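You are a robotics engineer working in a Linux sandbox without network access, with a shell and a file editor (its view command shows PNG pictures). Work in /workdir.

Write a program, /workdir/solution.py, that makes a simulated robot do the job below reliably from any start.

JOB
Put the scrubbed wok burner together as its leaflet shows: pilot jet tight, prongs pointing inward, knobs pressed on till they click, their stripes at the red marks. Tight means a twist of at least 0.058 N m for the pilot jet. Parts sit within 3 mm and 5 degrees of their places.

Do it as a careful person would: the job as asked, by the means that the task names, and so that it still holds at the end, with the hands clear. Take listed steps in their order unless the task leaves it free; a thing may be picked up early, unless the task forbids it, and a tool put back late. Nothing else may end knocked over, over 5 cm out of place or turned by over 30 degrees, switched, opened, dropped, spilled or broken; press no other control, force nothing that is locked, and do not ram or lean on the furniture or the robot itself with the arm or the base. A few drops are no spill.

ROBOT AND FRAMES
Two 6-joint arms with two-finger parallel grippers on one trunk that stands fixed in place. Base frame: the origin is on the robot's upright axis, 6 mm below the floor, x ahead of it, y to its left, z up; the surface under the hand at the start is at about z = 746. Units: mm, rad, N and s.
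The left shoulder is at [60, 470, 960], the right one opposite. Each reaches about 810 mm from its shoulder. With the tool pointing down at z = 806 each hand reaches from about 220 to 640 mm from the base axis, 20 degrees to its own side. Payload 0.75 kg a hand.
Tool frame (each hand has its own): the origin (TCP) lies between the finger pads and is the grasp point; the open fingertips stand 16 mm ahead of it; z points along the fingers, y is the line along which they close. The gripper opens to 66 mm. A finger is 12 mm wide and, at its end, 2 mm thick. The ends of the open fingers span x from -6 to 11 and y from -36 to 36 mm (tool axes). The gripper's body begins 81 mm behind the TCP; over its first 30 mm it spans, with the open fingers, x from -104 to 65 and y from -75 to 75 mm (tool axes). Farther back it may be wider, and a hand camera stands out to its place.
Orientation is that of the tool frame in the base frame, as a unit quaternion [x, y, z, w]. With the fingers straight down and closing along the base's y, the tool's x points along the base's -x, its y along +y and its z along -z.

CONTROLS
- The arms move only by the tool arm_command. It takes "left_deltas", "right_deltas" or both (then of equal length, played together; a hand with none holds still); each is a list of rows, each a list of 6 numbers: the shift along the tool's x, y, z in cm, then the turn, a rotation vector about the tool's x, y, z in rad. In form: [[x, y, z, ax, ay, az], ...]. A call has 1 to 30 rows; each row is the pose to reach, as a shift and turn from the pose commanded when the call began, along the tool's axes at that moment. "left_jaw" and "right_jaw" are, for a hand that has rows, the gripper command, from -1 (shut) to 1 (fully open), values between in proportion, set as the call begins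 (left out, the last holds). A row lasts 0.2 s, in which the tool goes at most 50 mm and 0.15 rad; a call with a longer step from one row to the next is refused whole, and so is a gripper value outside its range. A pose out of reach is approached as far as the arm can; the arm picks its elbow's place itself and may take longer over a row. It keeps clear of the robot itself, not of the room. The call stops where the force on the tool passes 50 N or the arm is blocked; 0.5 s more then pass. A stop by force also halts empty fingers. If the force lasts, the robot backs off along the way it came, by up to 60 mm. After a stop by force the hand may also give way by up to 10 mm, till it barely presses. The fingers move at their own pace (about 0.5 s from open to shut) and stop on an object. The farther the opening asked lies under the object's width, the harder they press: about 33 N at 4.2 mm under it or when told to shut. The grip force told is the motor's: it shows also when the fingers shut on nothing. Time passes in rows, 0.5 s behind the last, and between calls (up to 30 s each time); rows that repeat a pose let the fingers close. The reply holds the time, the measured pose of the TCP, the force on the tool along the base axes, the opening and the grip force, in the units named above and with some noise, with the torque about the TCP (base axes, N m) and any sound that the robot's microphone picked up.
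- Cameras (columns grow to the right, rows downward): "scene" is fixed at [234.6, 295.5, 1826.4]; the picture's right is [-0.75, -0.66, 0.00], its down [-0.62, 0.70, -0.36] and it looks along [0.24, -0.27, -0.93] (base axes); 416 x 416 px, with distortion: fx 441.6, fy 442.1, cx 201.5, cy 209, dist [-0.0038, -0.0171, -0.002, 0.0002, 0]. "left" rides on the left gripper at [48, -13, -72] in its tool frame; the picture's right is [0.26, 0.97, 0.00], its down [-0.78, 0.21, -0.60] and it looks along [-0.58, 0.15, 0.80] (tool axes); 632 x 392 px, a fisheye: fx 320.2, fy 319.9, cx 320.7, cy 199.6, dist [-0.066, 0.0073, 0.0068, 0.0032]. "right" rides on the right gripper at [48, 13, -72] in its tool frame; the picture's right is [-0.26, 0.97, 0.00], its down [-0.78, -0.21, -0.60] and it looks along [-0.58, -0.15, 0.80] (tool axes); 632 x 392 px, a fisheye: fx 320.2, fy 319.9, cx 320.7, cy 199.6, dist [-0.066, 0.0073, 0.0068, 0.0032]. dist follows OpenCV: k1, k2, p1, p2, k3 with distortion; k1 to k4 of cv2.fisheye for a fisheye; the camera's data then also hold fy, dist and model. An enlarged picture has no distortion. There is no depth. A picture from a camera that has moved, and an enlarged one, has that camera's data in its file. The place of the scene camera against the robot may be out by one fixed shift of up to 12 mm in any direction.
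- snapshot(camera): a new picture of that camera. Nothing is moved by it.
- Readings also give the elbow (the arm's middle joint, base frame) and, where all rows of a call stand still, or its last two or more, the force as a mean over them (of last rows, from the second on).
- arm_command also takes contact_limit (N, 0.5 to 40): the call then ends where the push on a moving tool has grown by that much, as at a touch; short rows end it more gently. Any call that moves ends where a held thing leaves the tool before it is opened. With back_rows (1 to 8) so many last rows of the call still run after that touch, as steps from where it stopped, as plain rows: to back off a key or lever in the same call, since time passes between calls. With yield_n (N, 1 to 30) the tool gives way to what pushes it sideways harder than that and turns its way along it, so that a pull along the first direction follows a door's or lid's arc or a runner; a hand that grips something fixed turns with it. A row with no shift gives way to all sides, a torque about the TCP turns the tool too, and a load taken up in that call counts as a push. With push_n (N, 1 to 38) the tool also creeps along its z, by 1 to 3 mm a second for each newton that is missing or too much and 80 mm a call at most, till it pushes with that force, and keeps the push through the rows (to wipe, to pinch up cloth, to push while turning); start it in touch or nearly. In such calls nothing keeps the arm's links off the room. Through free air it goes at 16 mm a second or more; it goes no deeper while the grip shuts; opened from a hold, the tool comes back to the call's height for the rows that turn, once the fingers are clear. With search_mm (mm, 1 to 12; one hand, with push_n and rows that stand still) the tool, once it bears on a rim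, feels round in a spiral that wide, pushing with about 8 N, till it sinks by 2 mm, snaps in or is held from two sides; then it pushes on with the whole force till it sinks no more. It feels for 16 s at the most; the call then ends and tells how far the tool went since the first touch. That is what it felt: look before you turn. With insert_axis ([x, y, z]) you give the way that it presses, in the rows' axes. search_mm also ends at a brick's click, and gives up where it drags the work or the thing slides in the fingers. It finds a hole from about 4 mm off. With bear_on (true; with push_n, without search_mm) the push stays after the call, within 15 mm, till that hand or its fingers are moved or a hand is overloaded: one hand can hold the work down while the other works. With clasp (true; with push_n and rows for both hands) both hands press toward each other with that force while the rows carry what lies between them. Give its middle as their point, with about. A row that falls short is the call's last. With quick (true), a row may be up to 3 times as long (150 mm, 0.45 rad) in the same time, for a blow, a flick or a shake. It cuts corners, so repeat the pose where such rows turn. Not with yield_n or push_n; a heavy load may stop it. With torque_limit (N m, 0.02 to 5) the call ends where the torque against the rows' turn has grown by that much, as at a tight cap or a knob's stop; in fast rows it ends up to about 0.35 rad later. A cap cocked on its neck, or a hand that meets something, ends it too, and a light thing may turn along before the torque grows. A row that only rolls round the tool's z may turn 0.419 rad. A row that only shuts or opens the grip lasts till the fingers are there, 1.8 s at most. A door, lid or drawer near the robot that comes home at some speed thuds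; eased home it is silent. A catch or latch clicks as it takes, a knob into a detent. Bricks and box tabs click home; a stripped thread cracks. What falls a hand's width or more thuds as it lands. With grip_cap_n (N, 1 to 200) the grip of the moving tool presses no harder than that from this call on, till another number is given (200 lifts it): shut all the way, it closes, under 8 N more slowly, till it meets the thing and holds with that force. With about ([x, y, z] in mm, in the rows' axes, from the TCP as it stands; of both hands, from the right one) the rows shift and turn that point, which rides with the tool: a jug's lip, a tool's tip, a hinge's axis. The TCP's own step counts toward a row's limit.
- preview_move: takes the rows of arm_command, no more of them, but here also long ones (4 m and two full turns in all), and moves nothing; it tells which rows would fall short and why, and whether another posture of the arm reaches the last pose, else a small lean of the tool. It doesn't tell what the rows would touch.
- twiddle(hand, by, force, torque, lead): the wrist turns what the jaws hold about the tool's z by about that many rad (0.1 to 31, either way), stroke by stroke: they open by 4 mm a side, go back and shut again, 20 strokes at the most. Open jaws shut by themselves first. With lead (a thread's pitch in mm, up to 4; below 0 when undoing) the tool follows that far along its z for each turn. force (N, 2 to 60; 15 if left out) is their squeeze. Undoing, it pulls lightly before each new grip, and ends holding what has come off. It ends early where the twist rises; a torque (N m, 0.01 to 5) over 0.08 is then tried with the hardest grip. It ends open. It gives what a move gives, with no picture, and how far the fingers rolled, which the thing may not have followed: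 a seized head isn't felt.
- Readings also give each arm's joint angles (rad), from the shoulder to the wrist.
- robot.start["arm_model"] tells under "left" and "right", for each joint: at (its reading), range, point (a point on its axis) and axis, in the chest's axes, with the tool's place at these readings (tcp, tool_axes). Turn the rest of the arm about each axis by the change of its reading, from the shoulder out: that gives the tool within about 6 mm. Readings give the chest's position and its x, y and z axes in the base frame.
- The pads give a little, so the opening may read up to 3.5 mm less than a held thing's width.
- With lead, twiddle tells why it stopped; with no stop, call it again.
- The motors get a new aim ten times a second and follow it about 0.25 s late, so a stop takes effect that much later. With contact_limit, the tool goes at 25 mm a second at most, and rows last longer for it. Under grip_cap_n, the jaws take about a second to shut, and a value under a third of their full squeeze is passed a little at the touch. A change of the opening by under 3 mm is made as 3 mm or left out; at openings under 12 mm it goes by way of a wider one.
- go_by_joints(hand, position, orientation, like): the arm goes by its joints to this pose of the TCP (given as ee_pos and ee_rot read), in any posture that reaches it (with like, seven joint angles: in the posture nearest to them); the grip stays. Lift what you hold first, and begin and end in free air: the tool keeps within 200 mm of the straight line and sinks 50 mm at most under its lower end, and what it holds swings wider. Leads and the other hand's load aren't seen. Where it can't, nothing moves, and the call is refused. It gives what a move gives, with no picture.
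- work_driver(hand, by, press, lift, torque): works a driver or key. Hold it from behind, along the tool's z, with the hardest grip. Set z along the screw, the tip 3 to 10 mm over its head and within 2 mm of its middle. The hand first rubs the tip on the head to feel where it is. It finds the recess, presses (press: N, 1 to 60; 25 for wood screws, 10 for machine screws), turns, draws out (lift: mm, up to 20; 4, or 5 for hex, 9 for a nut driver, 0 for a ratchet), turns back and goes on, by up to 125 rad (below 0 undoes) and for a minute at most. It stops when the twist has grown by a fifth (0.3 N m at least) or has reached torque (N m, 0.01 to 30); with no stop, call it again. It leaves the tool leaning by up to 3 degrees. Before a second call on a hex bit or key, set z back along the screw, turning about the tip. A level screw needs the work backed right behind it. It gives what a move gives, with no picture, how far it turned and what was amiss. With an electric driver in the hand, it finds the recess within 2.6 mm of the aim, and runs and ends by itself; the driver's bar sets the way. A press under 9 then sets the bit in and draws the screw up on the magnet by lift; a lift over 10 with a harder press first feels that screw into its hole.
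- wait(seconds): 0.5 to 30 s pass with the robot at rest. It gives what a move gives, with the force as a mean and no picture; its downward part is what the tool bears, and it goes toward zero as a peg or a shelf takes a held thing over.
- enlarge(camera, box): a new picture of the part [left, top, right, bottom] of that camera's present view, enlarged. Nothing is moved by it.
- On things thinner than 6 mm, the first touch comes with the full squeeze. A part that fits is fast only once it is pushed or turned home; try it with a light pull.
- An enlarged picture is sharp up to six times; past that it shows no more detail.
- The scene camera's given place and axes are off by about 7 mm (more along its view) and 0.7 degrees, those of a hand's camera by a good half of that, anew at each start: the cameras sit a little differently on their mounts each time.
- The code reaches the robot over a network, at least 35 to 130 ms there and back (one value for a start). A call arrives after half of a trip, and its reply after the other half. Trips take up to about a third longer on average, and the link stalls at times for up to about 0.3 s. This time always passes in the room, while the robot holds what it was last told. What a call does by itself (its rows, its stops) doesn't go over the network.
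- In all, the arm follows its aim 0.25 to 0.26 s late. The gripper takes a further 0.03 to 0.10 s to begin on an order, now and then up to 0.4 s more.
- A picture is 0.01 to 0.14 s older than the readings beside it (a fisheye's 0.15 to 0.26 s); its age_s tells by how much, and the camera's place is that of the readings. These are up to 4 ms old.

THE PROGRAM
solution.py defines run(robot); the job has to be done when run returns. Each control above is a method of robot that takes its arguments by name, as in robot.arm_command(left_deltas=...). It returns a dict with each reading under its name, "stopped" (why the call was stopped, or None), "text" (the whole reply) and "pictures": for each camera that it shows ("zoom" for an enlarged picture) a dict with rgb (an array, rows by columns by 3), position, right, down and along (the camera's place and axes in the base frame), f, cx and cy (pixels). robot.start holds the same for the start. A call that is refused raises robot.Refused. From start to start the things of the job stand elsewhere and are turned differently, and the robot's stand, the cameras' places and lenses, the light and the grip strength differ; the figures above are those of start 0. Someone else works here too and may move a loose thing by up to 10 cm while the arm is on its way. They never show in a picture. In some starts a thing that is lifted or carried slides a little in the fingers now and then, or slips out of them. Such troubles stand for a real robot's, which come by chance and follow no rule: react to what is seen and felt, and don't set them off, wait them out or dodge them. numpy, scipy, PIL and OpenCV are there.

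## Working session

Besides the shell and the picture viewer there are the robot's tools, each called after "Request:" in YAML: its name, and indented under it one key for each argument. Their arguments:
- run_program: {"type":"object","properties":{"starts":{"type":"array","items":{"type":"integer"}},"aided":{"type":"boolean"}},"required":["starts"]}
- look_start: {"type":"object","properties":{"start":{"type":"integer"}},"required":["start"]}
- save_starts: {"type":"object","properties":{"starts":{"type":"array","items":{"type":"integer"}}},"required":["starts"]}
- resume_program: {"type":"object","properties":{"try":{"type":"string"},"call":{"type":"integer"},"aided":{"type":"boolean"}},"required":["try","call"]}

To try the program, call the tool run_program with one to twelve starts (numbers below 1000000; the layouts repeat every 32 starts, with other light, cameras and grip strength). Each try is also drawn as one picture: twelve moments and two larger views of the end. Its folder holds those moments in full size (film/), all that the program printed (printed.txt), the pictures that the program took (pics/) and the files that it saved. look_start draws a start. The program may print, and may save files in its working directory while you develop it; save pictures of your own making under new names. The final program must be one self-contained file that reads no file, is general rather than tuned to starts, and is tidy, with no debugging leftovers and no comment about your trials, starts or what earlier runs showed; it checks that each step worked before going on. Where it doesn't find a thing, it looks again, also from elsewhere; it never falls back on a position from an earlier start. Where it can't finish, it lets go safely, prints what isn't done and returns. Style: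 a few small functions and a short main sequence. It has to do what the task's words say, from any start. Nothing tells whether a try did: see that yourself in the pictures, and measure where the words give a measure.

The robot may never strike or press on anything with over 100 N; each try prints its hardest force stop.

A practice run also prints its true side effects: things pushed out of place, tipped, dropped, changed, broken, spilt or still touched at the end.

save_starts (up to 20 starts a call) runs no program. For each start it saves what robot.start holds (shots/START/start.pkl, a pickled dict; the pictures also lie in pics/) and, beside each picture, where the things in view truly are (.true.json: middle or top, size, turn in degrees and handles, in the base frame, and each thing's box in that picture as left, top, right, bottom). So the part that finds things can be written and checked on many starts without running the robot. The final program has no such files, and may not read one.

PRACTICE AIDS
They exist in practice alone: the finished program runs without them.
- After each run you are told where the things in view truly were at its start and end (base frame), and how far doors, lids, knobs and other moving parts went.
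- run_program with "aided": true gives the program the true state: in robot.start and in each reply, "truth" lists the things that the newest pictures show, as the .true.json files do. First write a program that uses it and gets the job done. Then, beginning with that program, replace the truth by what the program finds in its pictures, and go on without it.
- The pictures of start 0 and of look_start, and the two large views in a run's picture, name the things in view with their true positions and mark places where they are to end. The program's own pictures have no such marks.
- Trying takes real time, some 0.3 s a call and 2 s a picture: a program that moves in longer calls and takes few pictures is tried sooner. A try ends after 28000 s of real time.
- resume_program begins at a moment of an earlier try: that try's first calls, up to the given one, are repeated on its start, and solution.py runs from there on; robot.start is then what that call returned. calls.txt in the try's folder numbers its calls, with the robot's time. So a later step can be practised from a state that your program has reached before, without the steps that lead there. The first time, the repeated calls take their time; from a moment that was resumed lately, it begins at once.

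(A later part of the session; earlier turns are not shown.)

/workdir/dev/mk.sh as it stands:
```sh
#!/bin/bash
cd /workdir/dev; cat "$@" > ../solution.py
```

```bash
cd /workdir && cat src/7plan.py src/8bench.py src/9act.py
```

```text
# ---------------------------------------------------------------- planning

class Terrain:
    """The heights of all that stands on the table, on a grid."""
    CELL, CORNER, CELLS = 2, np.array([-500, -700]), np.array([450, 700])

    def __init__(self, things):
        x, y = np.meshgrid(*[c + self.CELL * np.arange(n) for c, n in zip(self.CORNER, self.CELLS)], indexing="ij")
        deck, board = (abs(x + 25) <= 133) & (abs(y) <= 108), (abs(x + 10) <= 170) & (abs(y) <= 370)
        leaflet, cloth = (x > 160) & (abs(y) < 240), (y > 380) & (abs(x + 30) < 140)
        self.exact = np.select([deck, board, leaflet, cloth], [0, BOARD_TOP, 4 * (x - 170), np.minimum(.6 * (y - 445), 100)], TABLE_TOP)
        for shape, T in [(BODY, ORIGIN), (BOARD, ORIGIN), *things]:
            points = apply(T, shape.cloud(1.7))
            np.maximum.at(self.exact, self.cells(points), points[:, 2])
        self.near, self.wide = [cv2.dilate(self.exact, cv2.getStructuringElement(cv2.MORPH_ELLIPSE, (n, n))) for n in (3, 11)]
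        self.firm = cv2.erode(np.where(leaflet | cloth, TABLE_TOP, self.exact), np.ones((5, 5)))

    def cells(self, points):
        index = np.clip(np.rint((points[..., :2] - self.CORNER) / self.CELL), 0, self.CELLS - 1).astype(int)
        return index[..., 0], index[..., 1]

    def gap(self, poses, points, heights):
        """How far the points, carried to each of the poses, stay above the heights."""
        p = points @ np.swapaxes(poses[..., :3, :3], -1, -2) + poses[..., None, :3, 3]
        return (p[..., 2] - heights[self.cells(p)]).min(-1)

    def landing(self, shape, R, eye, ray):
        """The pose of a shape, turned by R, that has come down along a ray with its middle until it rests."""
        centred, height = shift(*-apply(R, shape.middle)) @ R, BOARD_TOP + 20
        for _ in range(3):
            height -= self.gap(shift(*eye + ray * (height - eye[2]) / ray[2]) @ centred, shape.cloud(5), self.firm)
        return shift(*eye + ray * (height - eye[2]) / ray[2]) @ centred

    def crowding(self, poses, opening):
        """How closely tool poses pass the things around them: infinite where they would touch."""
        tips, rest = fingertips(opening).cloud(5), np.r_[knuckles(opening).cloud(12), PALM.cloud(12)]
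        rest = rest[rest[:, 2] > -142]
        near = np.minimum(self.gap(poses, tips, self.near), self.gap(poses, rest, self.near) - 4)
        wide = np.minimum(self.gap(poses, tips, self.wide), self.gap(poses, rest, self.wide) - 14)
        return np.where(near > 0, np.clip(-wide / 5, 0, 2), np.inf)

    def headroom(self, T, points, margin):
        """How far a pose has to rise for the points that it carries to pass over everything."""
        return max(0., margin - self.gap(T, points, self.wide))


def options(arms, kind, pose, terrain, seating=False):
    """For each arm and grip, the cost of holding a part in a pose, and the tool's pose in the part's frame."""
    holds, costs, best = kind.alike[:, None] @ np.array([g["pose"] for g in kind.grips]), [], []
    tools = pose @ holds
    slant = np.arccos(np.clip(-tools[..., 2, 2], -1, 1))
    for arm in arms:
        cost = strain(arm.solve(tools))
        for move in [shift(z=35)] + [about(pose[:3, 3], turn("z", -a * DEG)) for a in (30, 60) if seating and kind is JET]:
            cost = np.maximum(cost, strain(arm.solve(move @ tools)))
        cost += 3 * slant ** 2 - tools[..., 2, 0] + [g["penalty"] / 2 for g in kind.grips]
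        cost[slant > 72 * DEG] = np.inf
        for k, grip in enumerate(kind.grips):
            cost[np.argsort(cost[:, k])[14:], k] = np.inf
            left = np.isfinite(cost[:, k])
            if left.any():
                cost[left, k] += terrain.crowding(tools[left, k], min(grip["width"] + 6, 66) if seating else grip["opening"])
        costs.append(cost.min(0))
        best.append(holds[cost.argmin(0), np.arange(len(kind.grips))])
    return np.concatenate(costs), np.concatenate(best)


def stands(kind, terrain):
    """Free places to set a part down for a new grip: the pose to let go in, and the pose in which it then rests."""
    if kind is PRONG:
        return [(T @ R, T @ R) for T in SOCKETS + HOLDERS for R in spins(2) if terrain.gap(T, np.array([[0, 0, 20]]), terrain.near) > 0]
    turns = [(R, R) for R in spins(1 if kind.round else 8)]
    if kind is JET:
        turns += [(R, R) for R in spins(8) @ turn("y", np.pi / 2)]
    if kind is KNOB:
        turns += [(R @ turn("x", lean * DEG), R) for R in spins(8) for lean in (35, -35)]
    places = [shift(-260, y, TABLE_TOP) for y in range(-240, 161, 80)]
    clear = lathe([(r, 1) for r in np.arange(0, kind.shape.radius + 5, 10)]).reshape(-1, 3)
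    return [tuple(T @ shift(z=-apply(R, kind.shape.cloud(5))[:, 2].min()) @ R for R in pair)
            for T in places if terrain.gap(T, clear, terrain.wide) > 0 for pair in turns]


class Move:
    """One arm's taking a part and setting it down at a goal."""
    DETOUR = 3

    def __init__(self, arms, part, goal, taking, giving, later):
        k = np.argmin(taking[0] + giving[0])
        self.arm, self.other = arms if k < len(part.kind.grips) else arms[::-1]
        self.part, self.grip, self.cost, self.last = part, part.kind.grips[k % len(part.kind.grips)], taking[0][k] + giving[0][k] + later, not later
        self.hold, self.goal = taking[1][k], goal @ giving[1][k] @ inv(taking[1][k])


def plan(bench, part, seat):
    """The first move of the best way to bring a part to its seat, by way of up to two stands."""
    arms, kind, terrain = bench.arms, part.kind, Terrain(bench.things(part))
    around = Terrain([t for t in bench.things(part) if norm(t[1][:2, 3]) > 5]) if kind is RING else terrain
    taking, seating = options(arms, kind, part.pose, terrain), options(arms, kind, shift(z=kind.drop) @ seat, around, True)
    moves, detour = [Move(arms, part, seat, taking, seating, 0)], Move.DETOUR * (2 if kind is PRONG else 1)
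    if moves[0].cost > taking[0].min() + seating[0].min() + detour:
        places = stands(kind, terrain)
        giving = [options(arms, kind, put, terrain) for put, _ in places]
        retaking = np.array([g[0] if np.allclose(put, rest) else options(arms, kind, rest, terrain)[0] + 3 for g, (put, rest) in zip(giving, places)])
        if places:
            later = (retaking + seating[0]).min(1) + detour
            later = np.minimum(later, ((retaking[:, None] + np.array([g[0] for g in giving])).min(2) + later).min(1) + detour)
            moves += [Move(arms, part, put, taking, g, cost) for (put, _), g, cost in zip(places, giving, later)]
    return min(moves, key=lambda move: move.cost)


# ---------------------------------------------------------------- the workplace

class Part:
    def __init__(self, kind, pose=None):
        self.kind, self.pose, self.spread, self.seat = kind, pose, blur(1, .02), None

    def middle(self):
        return apply(self.pose, self.kind.shape.middle)


def viewpoint(arm, point, swing, tilt, roll, distance):
    """A tool pose from which the camera sees a point between the fingertips, or the nearest that the arm reaches."""
    away = unit((point - arm.base[:3, 3]) * [1, 1, 0])
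    R = turn("z", np.arctan2(away[1], away[0]) + swing * DEG) @ turn("y", np.pi - tilt * DEG) @ turn("z", roll * DEG)
    T = shift(*point) @ R @ shift(*-arm.mount[:3, 3] - distance * unit(arm.PAD - arm.mount[:3, 3]))
    while arm.solve(T)[2] < .55 and (T[:3, 3] - arm.base[:3, 3]) @ away > 300:
        T = shift(*-10 * away) @ T
    return T


class Bench:
    """The robot's arms and cameras, and what is known of the parts."""
    LOOKOUTS = np.array([(-60, -280, -40), (-200, -40, -40), (-30, 260, -40), (40, 0, -20)])

    def __init__(self, robot):
        self.arms = []
        self.arms += [Arm(robot, name, self.arms) for name in ("left", "right")]
        self.scene = Camera(robot, "scene", self.arms)
        self.parts = [Part(PRONG, T) for T in HOLDERS] + [Part(kind) for kind in (GUARD, RING, FLAME, KNOB, KNOB, CROWN, INNER, JET)]

    def things(self, without=None):
        return [(p.kind.shape, p.pose) for p in self.parts if p is not without and p.pose is not None]

    def backdrop(self, without=None):
        return [(BODY, ORIGIN), *SURROUNDINGS, *self.things(without)]

    def find_burner(self):
        self.scene.mount = shift(-580, -10, -800) @ self.scene.lens.given
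        picture = self.scene.zoom(np.zeros(3), 420)
        lock_roughly(picture, range(-16, 17, 4), 110)
        self.scene.mount = picture.pose
        pictures = [self.scene.zoom(np.array([-25, 0, 0]), 160), *[self.scene.zoom(p, 240) for p in self.LOOKOUTS[[0, 2]]]]
        if lock(pictures, [(BODY, ORIGIN), (BOARD, ORIGIN)], SURROUNDINGS[::2], (10, .03), (8, 5, 3)) < .3:
            raise Mishap("the burner is not to be seen")
        self.scene.mount = pictures[0].pose
        stand = self.scene.mount @ inv(self.scene.lens.given)
        for arm in self.arms:
            arm.base = turn("z", twist_of(stand)[5]) @ shift(*-inv(stand)[:3, 3]) @ arm.shoulder

    def find(self, part, camera, views):
        """Searches some pictures of a camera for a part; tells whether it was found."""
        kind, terrain = part.kind, Terrain(self.things(part))
        for ray in spots(views, kind, self.things(part))[:6]:
            T = terrain.landing(kind.shape, turn("y", kind.tilts[0] * DEG), camera.eye()[:3, 3], ray)
            picture = camera.zoom(apply(T, kind.shape.middle), 2.5 * kind.shape.radius)
            score, T = search(picture, kind, ray, terrain, self.backdrop(part))
            if score > .5:
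                part.pose, part.spread = T, blur((4, 4, 2), .1)
                return True
        return False

    def survey(self):
        """Finds every part whose place is not known: with the scene camera, and else with the hands' cameras."""
        for arm in self.arms:
            self.park(arm, 1.2)
        views = [self.scene.zoom(point, 300) for point in self.LOOKOUTS]
        lost = [part for part in self.parts if part.pose is None and not self.find(part, self.scene, views)]
        for point, arm in zip(self.LOOKOUTS, [self.arms[k] for k in (1, 1, 0, 0)]):
            if lost:
                self.travel(arm, viewpoint(arm, point, 0, 0, 0, 350))
                views = [arm.snapshot()]
                lost = [part for part in lost if not self.find(part, arm, views)]
                self.park(arm)

    def calibrate(self, arm):
        """Finds how an arm's camera sits, by its fingers, and how its joints' readings err, by views of the burner."""
        views = []
        for swing, tilt, roll in ((0, 15, 0), (40, 10, 0), (-30, 20, 60), (-25, 35, 110), (0, 25, -70)):
            arm.follow(arm.solve(viewpoint(arm, np.array([-25, 0, 0]), swing * arm.side, tilt, roll * arm.side, 270)), pace=45, rest=2)
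            views.append((arm.angles, arm.snapshot(), arm.zoom(np.array([-25, 0, 0]), 160)))
        pictures = [picture for view in views for picture in view[1:]]
        for picture in pictures:
            picture.pose, picture.masks = arm.mount, [(knuckles(66), inv(arm.mount))]
        M, score, _ = fit(pictures, [(fingertips(66), ORIGIN)], (), arm.mount[:3, 3], (4, .005), (40, 30, 20, 10, 5, 3))
        arm.mount = arm.bracket = inv(M) @ arm.mount
        for angles, whole, close in views:
            whole.pose = arm.pose(angles) @ arm.mount
            whole.masks = close.masks = [(shape, inv(arm.mount)) for shape, _ in arm.shapes()]
            lock_roughly(whole, (0,) if len(arm.sightings) > 2 else range(-8, 9, 4), 16 if len(arm.sightings) > 2 else 70)
            close.pose = whole.pose
            if lock([whole, close], [(BODY, ORIGIN)], self.backdrop()[1:], (5, .02), (5, 3)) > .5:
                arm.calibrate(angles, whole.pose, np.array([-25, 0, 0]), blur(.2, .002))
        if score < .4 or len(arm.sightings) < 3:
            raise Mishap(f"the {arm.name} arm cannot be calibrated")

    def observe(self, arm, part, held=False):
        """Updates a part's pose from a picture of an arm's camera; returns the score, NaN where the part is hidden."""
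        picture, doubt, shape = arm.look(part.middle()), blur(.7, .004), part.kind.shape
        if norm(part.middle()[:2]) < 160:
            masks, picture.masks = picture.masks, [*picture.masks, (shape, inv(picture.pose) @ part.pose)]
            M, score, cov = fit([picture], [(BODY, ORIGIN)], self.backdrop(part)[1:], part.middle(), 2 * doubt, (10, 5, 3))
            picture.masks = masks
            if score > .4:
                picture.pose, doubt = inv(M) @ picture.pose, cov
        score, T, spread = track(picture, shape, part.pose, part.spread, self.backdrop(part), doubt + blur(.15, .004))
        if score > .35:
            part.pose, part.spread = T, spread
        return score

    def travel(self, arm, goal, carried=None, opening=None):
        """Swings an arm to a pose, raised at the shoulder as far as it needs to pass over everything."""
        points, terrain, other = hand_cloud(66), Terrain(self.things(carried)), self.other(arm)
        if carried:
            points = np.r_[points, apply(inv(arm.pose()) @ carried.pose, carried.kind.shape.cloud(8))]
        a, b = arm.angles, np.clip(arm.solve(goal), LOWEST - .06, HIGHEST + .02)
        first = np.where(np.arange(6) == 1, np.minimum(a, b), a) if overloaded(b, arm.load) else a
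        for lift in np.arange(0, .6, .02)[:, None] * np.eye(6)[1]:
            if terrain.gap(arm.pose(np.linspace(first, b, 40) - lift), points, terrain.wide).min() > 20:
                break
        if cdist(np.concatenate([arm.bulk(q) for q in (*np.linspace(first, b, 12)[1:] - lift, b)]), other.bulk(other.angles)).min() < 50 and not other.load:
            self.park(other)
        arm.follow(first - lift, b - lift, pace=26 if carried else 45, opening=opening)
        arm.follow(b, pace=22, rest=1)

    def other(self, arm):
        return self.arms[arm is self.arms[0]]

    def park(self, arm, swing=.1):
        q = np.array([arm.side * swing, -.35, 2.05, 0, 1.44, 0])
        if abs(arm.angles - q).max() > .1:
            self.travel(arm, arm.pose(q), opening=66)

    def watch(self, arm, part):
        """Takes an arm's camera to where it sees a part well, across the view of the other hand if that holds it."""
        other, terrain, point, views = self.other(arm), Terrain(self.things()), part.middle(), []
        sight, here = unit(point - other.eye()[:3, 3]), arm.pose()
        rival = np.concatenate([other.bulk(other.angles) - [0, 0, z] for z in (0, 40)])
        poses = [viewpoint(arm, point, swing, tilt, 0, distance + part.kind.shape.radius / 2)
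                 for swing, tilt, distance in product((-50, -25, 0, 25, 50), (0, 15, 30), (200, 260, 330))]
        for T in [here, *poses]:
            q, eye = arm.solve(T), T @ arm.mount
            if terrain.gap(T, hand_cloud(66), terrain.wide) > 20 and (not other.load or cdist(rival, arm.bulk(q)).min() > 65):
                arm.lens.pose = eye
                arm.lens.masks = [(s, inv(eye) @ P) for s, P in other.shapes()] + [(s, inv(arm.mount)) for s, _ in arm.shapes()]
                far = max(norm(point - eye[:3, 3]), 200)
                shown = Outline(arm.lens, [(part.kind.shape, part.pose)], self.backdrop(part)).weight.sum() * norm(point - eye[:3, 3])
                alike = (unit(point - eye[:3, 3]) @ sight) ** 2 * bool(other.load)
                views.append((strain(q) / 3 + far / 250 + 2 * alike - 3 * np.log(shown + 1) - .4 * (T is here), T))
        if not views:
            raise Mishap(f"no clear view of the {part.kind.name}")
        best = min(views, key=lambda view: view[0])[1]
        if best is not here:
            self.travel(arm, best, opening=66)


# ---------------------------------------------------------------- the job

def hover(bench, tool, opening, carried=None, hold=None):
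    """The pose over a tool pose at which the hand, and what it carries, is above the things around."""
    points = hand_cloud(opening)
    if carried:
        points = np.r_[points, apply(inv(hold), carried.kind.shape.cloud(5))]
    return shift(z=Terrain(bench.things(carried)).headroom(tool, points, 12)) @ tool


def pick(bench, move):
    """Grips a part and lifts it."""
    arm, part, grip = move.arm, move.part, move.grip
    bench.travel(arm, hover(bench, part.pose @ move.hold, 66), opening=66)
    part.spread += blur(1, .02)
    if bench.observe(arm, part) < .35:
        raise Mishap(f"the {part.kind.name} is no longer there")
    tool = part.pose @ move.hold
    arm.reach(hover(bench, tool, grip["opening"]), grip["opening"])
    arm.tare()
    if not arm.lower(tool, within=.8) and part.kind is RING:
        arm.lower(shift(z=-8) @ tool, within=None, push=2.5)
    arm.jaws(0)
    if abs(arm.opening - grip["width"]) > 8 or arm.opening < .5:
        raise Mishap(f"the grip missed the {part.kind.name}")
    move.hold = inv(part.pose) @ arm.pose()
    lift(bench, move)
    part.pose, part.spread = arm.pose() @ inv(move.hold), blur(2.5, .12)
    bench.observe(arm, part)
    move.hold = inv(part.pose) @ arm.pose()


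def lift(bench, move):
    """Raises a part over its neighbours; one that is too heavy for the shoulder out there is drawn inward meanwhile."""
    arm, weight = move.arm, move.part.kind.weight
    goal = shift(z=2 * weight) @ arm.pose()
    inward = unit((arm.base - goal)[:2, 3])
    while overloaded(arm.solve(goal), weight):
        goal = shift(*5 * inward, 1.5) @ goal
    goal = hover(bench, goal, arm.opening, move.part, move.hold)
    arm.reach(shift(z=2 * weight) @ goal)
    arm.load = weight
    if arm.pose()[2, 3] < goal[2, 3] - 6:
        arm.reach(goal)


def gauge(bench, move, spread):
    """Measures with both cameras how a part sits in the hand."""
    part = move.part
    part.pose, part.spread = move.arm.pose() @ inv(move.hold), spread
    if not any([bench.observe(arm, part) > .35 for arm in (move.arm,)]):
        raise Mishap(f"the {part.kind.name} is not in the hand")
    move.hold = inv(part.pose) @ move.arm.pose()


def misfit(part, seat):
    """How far a part is beside and above a seat (mm), and how much it is tilted and turned (degrees)."""
    T = inv(seat) @ part.pose
    return norm(T[:2, 3]), T[2, 3], np.arccos(min(T[2, 2], 1)) / DEG, 0 if part.kind.round else abs(np.arctan2(T[1, 0], T[0, 0])) / DEG


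def let_go(bench, arm):
    arm.jaws(min(arm.opening + 8, 66))
    arm.load = 0
    arm.reach(hover(bench, arm.pose(), arm.opening))


def insert(bench, move):
    """Lines a held part up over its goal and lowers it; tells whether it went in."""
    arm, kind = move.arm, move.part.kind
    inward = unit((arm.base - move.goal)[:2, 3])

    def over(height):
        return shift(*.8 * inward, height) @ move.goal @ move.hold, inv(move.hold)[:3, 3]
    if (move.part.pose - move.goal)[2, 3] < kind.depth + 10:
        arm.reach(over(kind.depth + 20)[0])
    gauge(bench, move, blur(1.5, .08))
    arm.tare()
    if not arm.lower(*over(kind.depth + 2.5), within=1.2):
        entered = arm.feel(move.goal[2, 3] + kind.depth - 5, over(0)[1], 4)
    arm.ease()
    gauge(bench, move, blur(1, .05))
    return entered


def place(bench, move):
    """Carries a part to its goal and sets it down there."""
    arm, part, kind = move.arm, move.part, move.part.kind
    bench.travel(arm, hover(bench, move.goal @ move.hold, arm.opening, part, move.hold), part)
    part.pose = arm.pose() @ inv(move.hold)
    if not move.last and kind is not PRONG:
        arm.tare()
        arm.lower(shift(z=-3) @ move.goal @ move.hold, within=None, push=2.5)
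    else:
        bench.watch(move.other, part)
        if not any(insert(bench, move) for _ in range(5)):
            raise Mishap(f"the {kind.name} does not go in")
    part.pose = arm.pose() @ inv(move.hold)
    let_go(bench, arm)
    part.pose, part.spread = move.goal, blur(2, .08)
    bench.observe(move.other if move.last else arm, part)
    say("   placed", np.round(misfit(part, move.goal), 1), part.pose[:3, 3].round(1))


def install(bench, kind, seat):
    for _ in range(4):
        move = min((plan(bench, part, seat) for part in bench.parts if part.kind is kind and part.seat is None), key=lambda m: m.cost)
        bench.watch(move.arm, move.part)
        if not bench.observe(move.arm, move.part) > .35:
            move.part.pose = None
            bench.survey()
            continue
        move = plan(bench, move.part, seat)
        if np.isinf(move.cost):
            raise Mishap(f"the {kind.name} cannot be reached")
        pick(bench, move)
        place(bench, move)
        if move.last:
            move.part.seat = seat
            return


def prepare(bench):
    for arm in bench.arms:
        arm.jump(np.array([-.6 * arm.side, 0, 1.75, 0, 1.39, 0]))
        arm.follow(np.array([1.2 * arm.side, -.35, 2.05, 0, 1.44, 0]), pace=45, opening=66)
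    bench.find_burner()
    bench.survey()
    for arm in bench.arms:
        bench.calibrate(arm)
        bench.park(arm)


STEPS = [(JET, STUD @ shift(z=2.8)), (INNER, ORIGIN), (CROWN, shift(z=32.8)), (RING, ORIGIN), (FLAME, shift(z=26)), (GUARD, ORIGIN),
         *[(PRONG, T) for T in SOCKETS], *[(KNOB, T @ shift(z=3.2)) for T in SHAFTS]]
```

```bash
cd /workdir && cat src/mk.sh && wc -l src/* && cat src/1geo.py src/2parts.py
```

```text
#!/bin/bash
cd /workdir/src
cat 1geo.py 2parts.py 3vis.py 4kin.py 5arm.py 6see.py 7plan.py 8bench.py $(ls 9*.py 2>/dev/null) > /tmp/core.py
cat /tmp/core.py "$@" > ../solution.py
  151 src/1geo.py
   95 src/2parts.py
  143 src/3vis.py
   49 src/4kin.py
  180 src/5arm.py
  116 src/6see.py
  110 src/7plan.py
  155 src/8bench.py
  137 src/9act.py
   94 src/dbg.py
    4 src/mk.sh
   23 src/x1.py
    4 src/x2.py
   32 src/x3.py
   11 src/x4.py
    9 src/x5.py
   22 src/x6.py
   10 src/x7.py
   26 src/x8.py
    6 src/x9.py
 1377 total
"""Assembles the wok burner: every part is found, gripped and seated by fitting its shape to the cameras' pictures."""
from functools import lru_cache
from itertools import product

import cv2
import numpy as np
from numpy.linalg import inv, norm
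from scipy.optimize import least_squares
from scipy.spatial.distance import cdist
from scipy.spatial.transform import Rotation

# ---------------------------------------------------------------- poses (4 x 4, mm)

DEG, ORIGIN = np.pi / 180, np.eye(4)


def shift(x=0.0, y=0.0, z=0.0):
    T = np.eye(4)
    T[:3, 3] = x, y, z
    return T


def motion(twist):
    """The pose for three shifts and a rotation vector."""
    T = shift(*twist[:3])
    T[:3, :3] = Rotation.from_rotvec(twist[3:]).as_matrix()
    return T


def twist_of(T):
    return np.concatenate([T[..., :3, 3], Rotation.from_matrix(T[..., :3, :3]).as_rotvec()], -1)


def turn(axis, angle):
    T, c, s = np.tile(np.eye(4), np.shape(angle) + (1, 1)), np.cos(angle), np.sin(angle)
    i, j = {"x": (1, 2), "y": (2, 0), "z": (0, 1)}[axis]
    T[..., i, i], T[..., i, j], T[..., j, i], T[..., j, j] = c, -s, s, c
    return T


def spins(count):
    return turn("z", np.arange(count) * 2 * np.pi / count)


def apply(T, points):
    return np.asarray(points, float) @ T[:3, :3].T + T[:3, 3]


def unit(v):
    return v / np.maximum(norm(v, axis=-1, keepdims=True), 1e-9)


def blur(mm, rad):
    """The covariance of a pose that is known to within so much."""
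    return np.diag(np.r_[np.broadcast_to(mm, 3), np.broadcast_to(rad, 3)] ** 2)


def about(point, T):
    """The motion T, done about a point."""
    return shift(*point) @ T @ shift(*-np.asarray(point, float))


# ---------------------------------------------------------------- shapes

# How each material looks: brightness, yellowness, redness.
IRON, BRASS, STEEL, BOWL = (.25, 0, 0), (.6, .7, .1), (.7, 0, 0), (.36, .08, .03)
RED, WHITE, BLUE, BENCH, MIRROR = (.12, .3, .7), (.8, 0, 0), (.42, -.4, -.15), (.6, 0, 0), (.4, -.2, -.07)


def lathe(profile, sides=48):
    """Rings of a body of revolution; the profile (radius, height) runs outward along its foot first."""
    a = np.arange(sides) * 2 * np.pi / sides
    return np.array([np.c_[r * np.cos(a), r * np.sin(a), np.full(sides, z)] for r, z in profile])


def boxes(*levels):
    """Rings of a stack of rectangles (x0, x1, y0, y1, z)."""
    return np.array([[(x0, y0, z), (x1, y0, z), (x1, y1, z), (x0, y1, z)] for x0, x1, y0, y1, z in levels], float)


def capped(rings, centre=None):
    """Closes both ends of a stack of rings."""
    ends = [np.tile(r.mean(0) if centre is None else [*centre, r[0, 2]], (len(r), 1)) for r in (rings[0], rings[-1])]
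    return np.array([ends[0], *rings, ends[1]])


def block(x0, x1, y0, y1, z0, z1):
    return capped(boxes((x0, x1, y0, y1, z0), (x0, x1, y0, y1, z1)))


class Shape:
    """A surface of quads, made of pieces (rings, look), with its edges and a cloud of points on it."""

    def __init__(self, *pieces):
        quads, looks, edges, sides = [], [], [], []
        for rings, look in pieces:
            ahead = np.roll(rings, -1, 1)
            q = np.stack([rings[:-1], ahead[:-1], ahead[1:], rings[1:]], 2)
            n = unit(np.cross(q[:, :, 2] - q[:, :, 0], q[:, :, 3] - q[:, :, 1]))
            none = np.zeros_like(n[:1])
            edges += [np.stack([rings, ahead], 2), np.stack([rings[:-1], rings[1:]], 2)]
            sides += [np.stack([np.r_[none, n], np.r_[n, none]], 2), np.stack([np.roll(n, 1, 1), n], 2)]
            quads.append(q.reshape(-1, 4, 3))
            looks.append(np.tile(look, (len(quads[-1]), 1)))
        self.quads, self.looks = np.concatenate(quads), np.concatenate(looks)
        self.normals = unit(np.cross(self.quads[:, 2] - self.quads[:, 0], self.quads[:, 3] - self.quads[:, 1]))
        self.edges = np.concatenate([e.reshape(-1, 2, 3) for e in edges])
        self.sides = np.concatenate([s.reshape(-1, 2, 3) for s in sides])
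        self.sharp = (self.sides[:, 0] * self.sides[:, 1]).sum(1) < .9
        corners = self.quads.reshape(-1, 3)
        self.middle = (corners.min(0) + corners.max(0)) / 2
        self.radius = norm(corners - self.middle, axis=1).max()

    @lru_cache(None)
    def cloud(self, spacing):
        points = []
        for a, b, c, d in self.quads:
            s = np.linspace(0, 1, int(max(norm(b - a), norm(c - d)) / spacing) + 2)[:, None, None]
            t = np.linspace(0, 1, int(max(norm(d - a), norm(c - b)) / spacing) + 2)[None, :, None]
            points.append(((a + s * (b - a)) * (1 - t) + (d + s * (c - d)) * t).reshape(-1, 3))
        points = np.concatenate(points)
        return points[np.unique(np.round(points / (.8 * spacing)), axis=0, return_index=True)[1]]


def cast(eye, rays, things):
    """Distance and shaded look of what each ray meets among the things (shape, pose)."""
    depth, look = np.full(len(rays), np.inf), np.full((len(rays), 3), np.nan)
    for shape, T in things:
        origin, d = apply(inv(T), eye), rays @ T[:3, :3]
        to = shape.middle - origin
        near = np.flatnonzero((d @ to > np.sqrt(max(to @ to - shape.radius ** 2, 0))) | (norm(to) < shape.radius))
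        height = ((shape.quads[:, 0] - origin) * shape.normals).sum(1)
        front = np.flatnonzero(height < -1e-6)
        if not len(near) or not len(front):
            continue
        q, d32 = shape.quads[front] - origin, d[near].astype("f4")
        walls = np.cross(np.roll(q, -1, 1), q).astype("f4")
        inside = d32 @ walls[:, 0].T >= 0
        for k in (1, 2, 3):
            inside &= d32 @ walls[:, k].T >= 0
        ray, face = np.nonzero(inside)
        ray, face = near[ray], front[face]
        t = height[face] / np.minimum((d[ray] * shape.normals[face]).sum(1), -1e-9)
        order = np.argsort(-t)
        order = order[t[order] < depth[ray[order]]]
        ray, face = ray[order], face[order]
        depth[ray], look[ray] = t[order], shape.looks[face]
        look[ray, 0] *= .35 + .65 * np.clip(1.4 * shape.normals[face] @ T[2, :3], 0, 1)
    return depth, look


# ---------------------------------------------------------------- the burner, its parts and the gripper
# The world frame lies in the middle of the burner, on the deck of its body, with x pointing away from the knobs.

BOARD_TOP, TABLE_TOP = -45, -57
SOCKETS = [turn("z", a * DEG) @ shift(-101) for a in (-135, 135, -45, 45)]
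HOLDERS = [shift(-146, 178.5 + 52 * k, BOARD_TOP) for k in range(4)]
STUD, SHAFTS = shift(-64), [shift(-131, 50), shift(-131, -50)]


def sleeve(T, height):
    outer, inner = (-14.6, 14.6, -10.6, 10.6), (-10.6, 10.6, -6.6, 6.6)
    return apply(T, boxes((*outer, -3), (*outer, height), (*inner, height), (*inner, -3)))


def patch(*corners):
    return capped(np.array([corners], float))[1:]


BODY = Shape((lathe([(73, 1), (0, 1)]), BOWL), (lathe([(77, -3), (77, 5.5), (75.5, 7), (73, 7), (73, 1)]), STEEL),
             (lathe([(31, 1), (31, 6.5), (29.5, 8), (27, 8), (27, 1)], 32), IRON),
             (lathe([(8.7, 1), (8.7, 16.5), (7.2, 18), (3.8, 18)], 24), BRASS), (lathe([(3.8, 18), (0, 18)], 24), IRON),
             (apply(STUD, lathe([(6, 1), (6, 2.8), (3, 2.8), (3, 10.6), (2, 12.3), (0, 12.3)], 16)), BRASS),
             *[(apply(T, lathe([(11, -3), (11, 3.2), (2.9, 3.2), (2.9, 13.3), (2.1, 14.4), (0, 14.4)], 24)), BRASS) for T in SHAFTS],
             *[(apply(T, patch((20.8, 0, .05), (28, -4.3, .05), (28, 4.3, .05))), RED) for T in SHAFTS],
             *[(sleeve(T, 16), IRON) for T in SOCKETS])
CASING = Shape((block(-158, 107.5, -108, 108, BOARD_TOP, 0), STEEL))
BOARD = Shape((block(-180, 160, -370, 370, TABLE_TOP, BOARD_TOP), BLUE), *[(sleeve(T, 14), BLUE) for T in HOLDERS])
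TABLE = Shape((block(-420, 300, -595, 700, TABLE_TOP - 30, TABLE_TOP), BENCH))
SURROUNDINGS = [(CASING, ORIGIN), (BOARD, ORIGIN), (TABLE, ORIGIN)]


def mirrored(rings, opening, look):
    rings = capped(np.array(rings, float)) + [0, opening / 2 + .2, 0]
    return (rings, look), ((rings * [1, -1, 1])[:, ::-1], look)


@lru_cache(None)
def fingertips(opening):
    return Shape(*mirrored([[(-15.1, 3.45, -25), (20.85, 3.45, -25), (16.3, 19.7, -25), (-11, 19.7, -25)],
                            [(-1.43, 0, 16), (8.8, 0, 16), (8.2, 1.8, 16), (-1, 1.8, 16)]], opening, (0, 0, 0)))


@lru_cache(None)
def knuckles(opening):
    return Shape(*mirrored(boxes((-30, 27, 5, 28, -72), (-23, 27, 4, 27, -46), (-21, 27, 4, 25, -38), (-16, 21, 3, 20, -24)), opening, IRON))


PALM = Shape(*[(block(*b), IRON) for b in ((-21, 24, -75, 75, -100, -72), (-66, 24, -32, 32, -200, -97),
                                           (-113, -65, -28, 28, -140, -95), (40, 66, -27, 27, -95, -69))])


def hand_cloud(opening):
    return np.r_[fingertips(round(opening)).cloud(5), knuckles(round(opening)).cloud(12), PALM.cloud(12)]


def grips(point, heading, reach, width, opening, steepest=60, penalty=0):
    """Tool poses, in a part's frame, that pinch it at a point, from all the slants about the closing line."""
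    slants = np.arange(-steepest, steepest + 1, 5) * DEG
    return [dict(pose=shift(*point) @ turn("z", heading * DEG) @ turn("y", np.pi + slant) @ flip @ shift(-3.6, 0, -reach),
                 width=width, opening=opening, penalty=penalty) for slant in slants for flip in spins(2)]


class Kind:
    """A sort of part: its shape and grips, how deep it enters its seat, and how it shows from above."""

    def __init__(self, name, shape, grips, depth, spot, tilts=(0,), round=True, drop=0, weight=.5):
        self.name, self.shape, self.grips, self.depth, self.spot, self.tilts, self.round = name, shape, grips, depth, spot, tilts, round
        self.alike, self.drop, self.weight = spins(36 if round else 1), drop, weight


JET = Kind("pilot jet", Shape((lathe([(0, 0), (3.2, 0)], 16), IRON), (lathe([(3.2, 0), (7.5, 0), (7.5, 11.6), (0, 11.6)], 24), BRASS),
                              (lathe([(7.5, 11.6), (7.5, 29.8), (3.5, 34.6), (0, 34.6)], 6), BRASS),
                              (lathe([(3.9, 34), (3.9, 39), (2.2, 40), (0, 40)], 16), BRASS)),
           grips((0, 0, 22), 0, 14, 14, 30, 95), 9.5, ("brass", 0, 11, 10), (90,))
INNER = Kind("inner burner", Shape((lathe([(9.5, 0), (16, 0), (16, 19.8), (21, 34.2), (21, 40), (12.8, 40), (11.85, 39), (11.85, 20),
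                                           (9.5, 20), (9.5, 0)], 32), IRON)), grips((0, 0, 36), 0, 8, 42, 60), 17, ("iron", 0, 21, 35))
CROWN = Kind("flame crown", Shape((lathe([(0, 0), (11.2, 0), (11.2, 7.2), (21, 7.2), (21, 18.3), (16.5, 22.2), (0, 23)], 32), BRASS)),
             grips((0, 0, 14), 0, 13, 42, 60), 7, ("brass", 0, 21, 18))
RING = Kind("burner ring", Shape((lathe([(33.8, 0), (51, 0), (53, 2), (53, 24), (51, 26), (36, 26), (36, 31.6), (34.5, 33), (32, 33),
                                         (32, 1.8), (33.8, 0)]), IRON)), grips((0, 34, 32), 0, 16, 4, 16, 50), 7, ("iron", 32, 53, 24), (0, 12), drop=8, weight=4.5)
FLAME = Kind("flame ring", Shape((lathe([(38.8, 0), (53, 0), (53, 12.8), (50.6, 16), (36.8, 16), (36.8, 2), (38.8, 0)]), BRASS)),
             grips((0, 44.5, 7.5), 0, 16, 16, 30), 7, ("brass", 37, 53, 14), (0, 12), drop=4, weight=3)
GUARD = Kind("wind guard", Shape((lathe([(78, 46), (78, 1.7), (79.5, 0), (81.2, 0), (81.2, 46)], 64), MIRROR),
                                 (lathe([(81.2, 46), (78, 46)], 64), WHITE)), grips((0, 79.5, 38), 0, 8, 4, 18), 7, ("edge", 77, 82, 46), weight=3)
PRONG_SIDE = np.array([(-9.7, .3), (9.7, .3), (9.7, 55.3), (44.7, 55.3), (44.7, 63.7), (0, 81.7), (-9.7, 81.7)])
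PRONG = Kind("wok prong", Shape((apply(turn("x", np.pi / 2), capped(np.array([np.insert(PRONG_SIDE, 2, y, 1) for y in (-5.6, 5.6)], float),
                                                                    (0, 65))), IRON)),
             grips((4, 0, 68), 0, 6, 12, 30, 70) + grips((24, 0, 64), 0, 10, 12, 30, 70, 1) + grips((17.5, 0, 60), 90, 10, 55, 66, 70, 2),
             16, ("iron", 0, 12, 12), (0, 90), False, weight=2)
KNOB = Kind("gas knob", Shape((lathe([(0, 0), (3.4, 0)], 16), (-.5, .3, .5)), (lathe([(3.4, 0), (18, 0), (18, 11.9), (0, 11.9)], 32), RED),
                              (block(-18.6, 18.6, -5.7, 5.7, 11.9, 29.7), RED),
                              (patch((2.6, -1.6, 30), (18, -1.6, 30), (18, 1.6, 30), (2.6, 1.6, 30)), WHITE)),
            grips((0, 0, 21), 0, 12, 11, 30, 90) + grips((0, 0, 17), 90, 12, 36, 54, 90, 3), 11, ("red", 0, 18, 15), (0, 30), False)
```

```bash
cd /workdir && cat src/3vis.py src/6see.py
```

```text
# ---------------------------------------------------------------- pictures and fitting

class Picture:
    """A camera's picture, as brightness, yellowness and redness, with its lens, its pose and what blocks its view."""

    def __init__(self, data, pose=None, masks=()):
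        self.given = shift(*data["position"])
        self.given[:3, :3] = Rotation.from_matrix(np.c_[data["right"], data["down"], data["along"]]).as_matrix()
        self.pose = self.given if pose is None else pose
        self.masks = [(shape, inv(self.pose) @ T) for shape, T in masks]
        self.focus = np.array([data["f"], data.get("fy", data["f"])])
        self.centre = np.array([data["cx"], data["cy"]]) - .5
        self.fisheye = data["dist"] if data.get("model") == "fisheye" else None
        self.rgb = data["rgb"]
        r, g, b = cv2.split(cv2.GaussianBlur(self.rgb.astype("f4") / 255, (0, 0), .8))
        gain = 1 / (cv2.GaussianBlur((r + g + b) / 3, (0, 0), 8) + .3)
        self.look = cv2.merge([.2 * (r + g + b), np.minimum(r, g) - b + .3 * (r - b), r - g]) * gain[..., None]
        self.size = np.array(self.rgb.shape[1::-1])

    def tone(self, name):
        """How much each pixel is of a tone, from 0 to 1."""
        r, g, b = cv2.split(cv2.GaussianBlur(self.rgb.astype("f4") / 255, (0, 0), 1))
        red, yellow, blue = np.array([r - g, np.minimum(r, g) - b, b - r]) / (r + g + b + .1)
        factors = {"red": [red / .3], "brass": [yellow / .2, 2.5 - red / .1], "iron": [2.5 - np.maximum(r, b) / .2, 1.3 - blue / .15],
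                   "edge": [norm(np.gradient(self.look, axis=(0, 1)), axis=(0, 3)) / .06]}
        return np.clip(factors[name], 0, 1).prod(0)

    def project(self, points):
        p = apply(inv(self.pose), points)
        if self.fisheye is None:
            return self.centre + self.focus * p[..., :2] / np.maximum(p[..., 2:], 1e-3)
        r = norm(p[..., :2], axis=-1, keepdims=True) + 1e-9
        a = np.minimum(np.arctan2(r, p[..., 2:]), 1.3)
        return self.centre + self.focus * p[..., :2] / r * a * np.polyval([*self.fisheye[::-1], 1], a * a)

    def holds(self, pixels, margin=3):
        inside = ((pixels > margin) & (pixels < self.size - 1 - margin)).all(-1)
        return inside if self.fisheye is None else inside & (norm(pixels - self.centre, axis=-1) < 305)

    def free(self, rays):
        """How far the view is free along these rays."""
        return cast(np.zeros(3), rays @ self.pose[:3, :3], self.masks)[0]

    def at(self, pixels):
        flat = pixels.reshape(len(pixels), -1, 2).astype("f4")
        return cv2.remap(self.look, flat, None, cv2.INTER_LINEAR, borderMode=cv2.BORDER_REPLICATE).reshape(*pixels.shape[:-1], 3)


class Outline:
    """Points on the edges that some things should show in a picture, and the change of look across each."""

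    def __init__(self, picture, things, others=(), count=500):
        self.picture, eye = picture, picture.pose[:3, 3]
        ends = []
        for shape, T in things:
            facing = (shape.sides * (apply(inv(T), eye) - shape.edges[:, :1])).sum(2) > 0
            shown = np.where(shape.sharp, facing.any(1), facing[:, 0] != facing[:, 1])
            ends.append(apply(T, shape.edges[shown]))
        ends = np.concatenate(ends)
        a, b = ends[:, 0], ends[:, 1]
        length = norm(unit(b - eye) - unit(a - eye), axis=1) * picture.focus[0]
        length *= picture.holds(picture.project((a + b) / 2)) | (length > 40)
        marks = np.arange(1.5, length.sum(), max(3, length.sum() / (2 * count)))
        k = np.searchsorted(np.cumsum(length), marks)
        along = (np.cumsum(length)[k] - marks) / length[k]
        points, tangent = b[k] + along[:, None] * (a - b)[k], unit(b - a)[k]
        keep = picture.holds(picture.project(points))
        points, tangent = points[keep], tangent[keep]
        rays, distance = unit(points - eye), norm(points - eye, axis=1)
        across = unit(np.cross(rays, tangent)) / picture.focus[0]
        fan = np.concatenate([rays, rays - 1.6 * across, rays + 1.6 * across])
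        depth, look = cast(eye, fan, [*things, *others])
        depth, look = depth.reshape(3, -1), look.reshape(3, -1, 3)
        step = look[2] - look[1]
        keep = (depth[0] > distance - .5) & (depth[1:].max(0) > distance - 6) & ~(norm(step, axis=1) < .06)
        aside = across * (3 + picture.focus[0] / 150)
        keep[keep] = picture.free(np.r_[(rays - aside)[keep], (rays + aside)[keep]]).reshape(2, -1).min(0) > distance[keep] - 2
        self.points, self.step = points[keep], step[keep]
        self.normal = unit(picture.project(self.points + (across * distance[:, None])[keep]) - picture.project(self.points))
        self.weight = np.clip(np.nan_to_num(norm(self.step, axis=1), nan=.2) / .3, .3, 1)

    def response(self, pixels):
        """How well the picture changes as expected at these pixels (points x places x 2), from 0 to 1."""
        n = self.normal[:, None]
        change = self.picture.at(pixels + n) - self.picture.at(pixels - n)
        signed, size = (change * unit(np.nan_to_num(self.step))[:, None]).sum(2), norm(change, axis=2)
        return np.where(np.isnan(self.step[:, :1]), .7 * size, np.maximum(signed, 0) + .15 * size)

    def peaks(self, points, reach):
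        """Offsets along the normals and strengths of the four best edges near each point."""
        s = np.arange(-reach - 1, reach + 1.1, .5 if reach < 8 else 1)
        start = self.picture.project(points)
        line = start[:, None] + s[None, :, None] * self.normal[:, None]
        side = self.normal[:, None, ::-1] * [1.2, -1.2]
        r = (self.response(line - side) + self.response(line) + self.response(line + side)) / 3
        a, b, c = r[:, :-2], r[:, 1:-1], r[:, 2:]
        strength = np.where((b > a) & (b >= c), b, 0)
        place = s[1:-1] + (s[1] - s[0]) * np.clip((c - a) / (2 * np.maximum(2 * b - a - c, 1e-9)), -.5, .5)
        best = np.argsort(-strength, 1)[:, :4]
        strength = np.take_along_axis(strength, best, 1) / (.06 * self.weight[:, None])
        return (start * self.normal).sum(1)[:, None] + np.take_along_axis(place, best, 1), strength ** 2 / (1 + strength ** 2)

    def slide(self, reach, stride=1):
        """The shift in the picture, within reach, at which the outline fits best, and its score."""
        g = np.arange(-reach, reach + 1, stride)
        shifts = np.stack(np.meshgrid(g, g), 2).reshape(-1, 2)
        r = self.response(self.picture.project(self.points)[:, None] + shifts) / (.06 * self.weight[:, None])
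        score = self.weight @ (r * r / (1 + r * r)) / (self.weight.sum() + 3)
        return shifts[score.argmax()], score.max()


def fit(pictures, things, others=(), pivot=None, sigma=(10, .1), reaches=(12, 5, 3), count=500):
    """The rigid motion of the things that makes their edges meet those in the pictures, its score and covariance.

    sigma gives the spread expected of the shift and of the turn about the pivot: two or six numbers, or a covariance."""
    pivot = apply(things[0][1], things[0][0].middle) if pivot is None else pivot
    prior = inv(sigma) if np.ndim(sigma) == 2 else np.diag(np.repeat(sigma, 6 // len(sigma)) ** -2.)
    x, score, info = np.zeros(6), 0., prior
    for reach in reaches:
        M = about(pivot, motion(x))
        outlines = [Outline(p, [(s, M @ T) for s, T in things], others, count) for p in pictures]
        outlines = [(o, apply(inv(M), o.points), *o.peaks(o.points, reach)) for o in outlines if len(o.points) > 5]
        if not outlines:
            return M, 0., inv(prior)
        for width in np.geomspace(reach / 2, max(reach / 6, .7), 5):
            M, info, pull, met, due = about(pivot, motion(x)), prior.copy(), -prior @ x, 0, 3
            for o, points, places, strength in outlines:
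                p = apply(M, points)
                now = o.picture.project(p)
                slope = np.stack([((o.picture.project(p + .01 * e) - now) * o.normal).sum(1) * 100 for e in np.eye(3)], 1)
                J = np.c_[slope, np.cross(p - pivot - x[:3], slope)]
                gap = places - (now * o.normal).sum(1)[:, None]
                w = strength * np.exp(-gap ** 2 / (2 * width ** 2))
                w *= (o.weight / (w.sum(1) + .15) / (4 * width ** 2))[:, None]
                info += J.T @ (J * w.sum(1)[:, None])
                pull += J.T @ (w * gap).sum(1)
                met += o.weight @ (strength * np.exp(-gap ** 2 / 4.5)).max(1)
                due += o.weight.sum()
            step = np.linalg.solve(info, pull)
            x, score = np.r_[x[:3] + step[:3], twist_of(motion(step) @ motion(x))[3:]], met / due
    return about(pivot, motion(x)), score, inv(info)


# ---------------------------------------------------------------- finding things

def lock(pictures, things, others, sigma, reaches):
    """Corrects the pose of a camera's pictures by things whose places are known; returns the score."""
    M, score, _ = fit(pictures, things, others, sigma=sigma, reaches=reaches)
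    for picture in pictures:
        picture.pose = inv(M) @ picture.pose
    return score


def lock_roughly(picture, yaws, reach):
    """Finds the burner in a picture whose pose is only roughly known; returns the score."""
    start, things, tries = picture.pose, [(BODY, ORIGIN), *SURROUNDINGS[:2]], []
    for yaw in yaws:
        picture.pose = turn("z", yaw * DEG) @ start
        (right, down), _ = Outline(picture, things[:2], SURROUNDINGS[1:], 150).slide(reach, 2)
        picture.pose = picture.pose @ motion(np.array([0, 0, 0, down, -right, 0]) / picture.focus[0])
        lock([picture], things, SURROUNDINGS[2:], (20, 20, 20, .08, .08, .1), (16, 12, 8, 5))
        tries.append((lock([picture], things[:1], SURROUNDINGS, (5, .02), (5, 3)), picture.pose))
    score, picture.pose = max(tries, key=lambda t: t[0])
    return score


def spots(pictures, kind, known):
    """Rays from a camera to the patches of its pictures that look most like a kind of part, the best first."""
    (tone, inner, outer, height), eye = kind.spot, pictures[0].pose[:3, 3]
    x, y = np.meshgrid(np.arange(-420, 280, 2), np.arange(-600, 376, 2), indexing="ij")
    points, match = np.stack([x, y, np.full(x.shape, BOARD_TOP + height)], 2), np.zeros(x.shape)
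    r = norm(np.mgrid[-outer - 10:outer + 11:2, -outer - 10:outer + 11:2], axis=0)
    on, around = (r >= inner) & (r <= outer), (r > inner - 10) & (r < outer + 10) & ((r < inner - 2) | (r > outer + 2))
    for picture in pictures:
        pixels = picture.project(points)
        contrast = cv2.filter2D(cv2.remap(picture.tone(tone), pixels.astype("f4"), None, cv2.INTER_LINEAR), -1,
                                on / on.sum() - around / around.sum())
        match = np.maximum(match, contrast * picture.holds(pixels, 15))
    peaks = (match == cv2.dilate(match, np.ones((19, 19)))) & (match > .1) & ((x < 160) | (abs(y) > 230))
    rays = unit(points[peaks] + [0, 0, min(kind.shape.middle[2] - height, 0)] - eye)
    rank = match[peaks] * np.where(np.isinf(cast(eye, rays, SURROUNDINGS[:1])[0]), 1, .6)
    rays = rays[np.argsort(-rank)]
    return rays[np.isinf(cast(eye, rays, known)[0]) & np.isinf(pictures[0].free(rays))]


def hides(picture, thing):
    """Whether a thing hides the edges that the burner's body has behind it, as it must if it is really there."""
    outline, eye = Outline(picture, [(BODY, ORIGIN)], SURROUNDINGS, 2000), picture.pose[:3, 3]
    behind = np.isfinite(cast(eye, unit(outline.points - eye), [thing])[0])
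    return behind.sum() < 20 or outline.peaks(outline.points, 1)[1][behind, 0].mean() < .5


def attitudes(kind, tilts):
    """Turns of a part that cover all ways to lie at these tilts."""
    rolls = spins(1) if kind.round else spins(12)
    return [yaw @ turn("y", tilt * DEG) @ roll for tilt in tilts for yaw in spins(1 + int(15 * np.sqrt(np.sin(tilt * DEG)))) for roll in rolls]


def evidence(picture, thing, others):
    """The length of a thing's edges that a picture shows, less what would be seen by chance."""
    outline = Outline(picture, [thing], others, 5000)
    return outline.weight @ (outline.peaks(outline.points, 2)[1][:, 0] - .35) if len(outline.points) else 0


def search(picture, kind, ray, terrain, others):
    """The score and pose of a part that lies, any way up, about where a ray meets the ground."""
    eye, shape, found = picture.pose[:3, 3], kind.shape, []
    for tilts in (kind.tilts, [t for t in range(0, 181, 30) if t not in kind.tilts]):
        tries = []
        for R in attitudes(kind, tilts):
            T = terrain.landing(shape, R, eye, ray)
            scale, outline = norm(apply(T, shape.middle) - eye) / picture.focus[0], Outline(picture, [(shape, T)], others, 60)
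            if len(outline.points) > 8:
                pixels, score = outline.slide(int(13 / scale), max(1, round(.8 / scale)))
                tries.append((score, shift(*picture.pose[:3, :2] @ pixels * scale) @ T))
        for keep, reaches in ((8, (12, 7)), (3, (5, 3))):
            best, tries = sorted(tries, key=lambda t: -t[0])[:keep], []
            for _, T in best:
                T = terrain.landing(shape, T, eye, unit(apply(T, shape.middle) - eye))
                M, score, _ = fit([picture], [(shape, T)], others, sigma=(3, 3, .7, .15, .15, .15), reaches=reaches, count=200)
                tries.append((score, M @ T))
        found += [(score, T, evidence(picture, (shape, T), others) * (1 if tilts is kind.tilts else .8))
                  for score, T in tries if hides(picture, (shape, T))]
        score, T, _ = max(found, key=lambda t: t[2], default=(0, None, 0))
        if score > .66:
            break
    return score, T


def track(picture, shape, T, spread, others, doubt):
    """The score, pose and spread of a thing in a picture, given a rough pose and the spread of that.

    doubt is the spread of the picture's own pose."""
    middle, eye = apply(T, shape.middle), picture.pose[:3, 3]
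    scale, sigma = norm(middle - eye) / picture.focus[0], np.sqrt(np.diag(spread))
    reach = int(np.clip((2 * sigma[:3].max() + shape.radius * np.median(sigma[3:])) / scale, 6, 40))
    starts, tries = [np.zeros(6)], []
    if np.median(sigma[3:]) > .05:
        starts += [sign * 1.3 * sigma * e for e in np.eye(6)[3:] for sign in (1, -1)]
    for k, start in enumerate([starts[0], *starts]):
        guess = about(middle, motion(start)) @ T
        outline = Outline(picture, [(shape, guess)], others, 100)
        if len(outline.points) > 8:
            if k:
                guess = shift(*picture.pose[:3, :2] @ outline.slide(reach, 2)[0] * scale) @ guess
            guess = fit([picture], [(shape, guess)], others, sigma=spread, reaches=(min(reach, 20), min(reach, 10), 6), count=200)[0] @ guess
            off = twist_of(about(-middle, guess @ inv(T)))
            tries.append((evidence(picture, (shape, guess), others) - off @ np.linalg.solve(spread, off), guess))
    if not tries:
        return np.nan, T, spread
    guess = max(tries, key=lambda t: t[0])[1]
    loose = blur(3, .1)
    M, score, cov = fit([picture], [(shape, guess)], others, sigma=loose, reaches=(4, 3))
    seen, ray = inv(cov) - inv(loose), np.r_[.01 * (middle - eye), 0, 0, 0]
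    seen = np.linalg.solve(2 * np.eye(6) + seen @ (doubt + np.outer(ray, ray)), seen)
    spread = inv(seen + inv(spread))
    return score, about(middle, motion(spread @ seen @ twist_of(about(-middle, M @ guess @ inv(T))))) @ T, spread
```

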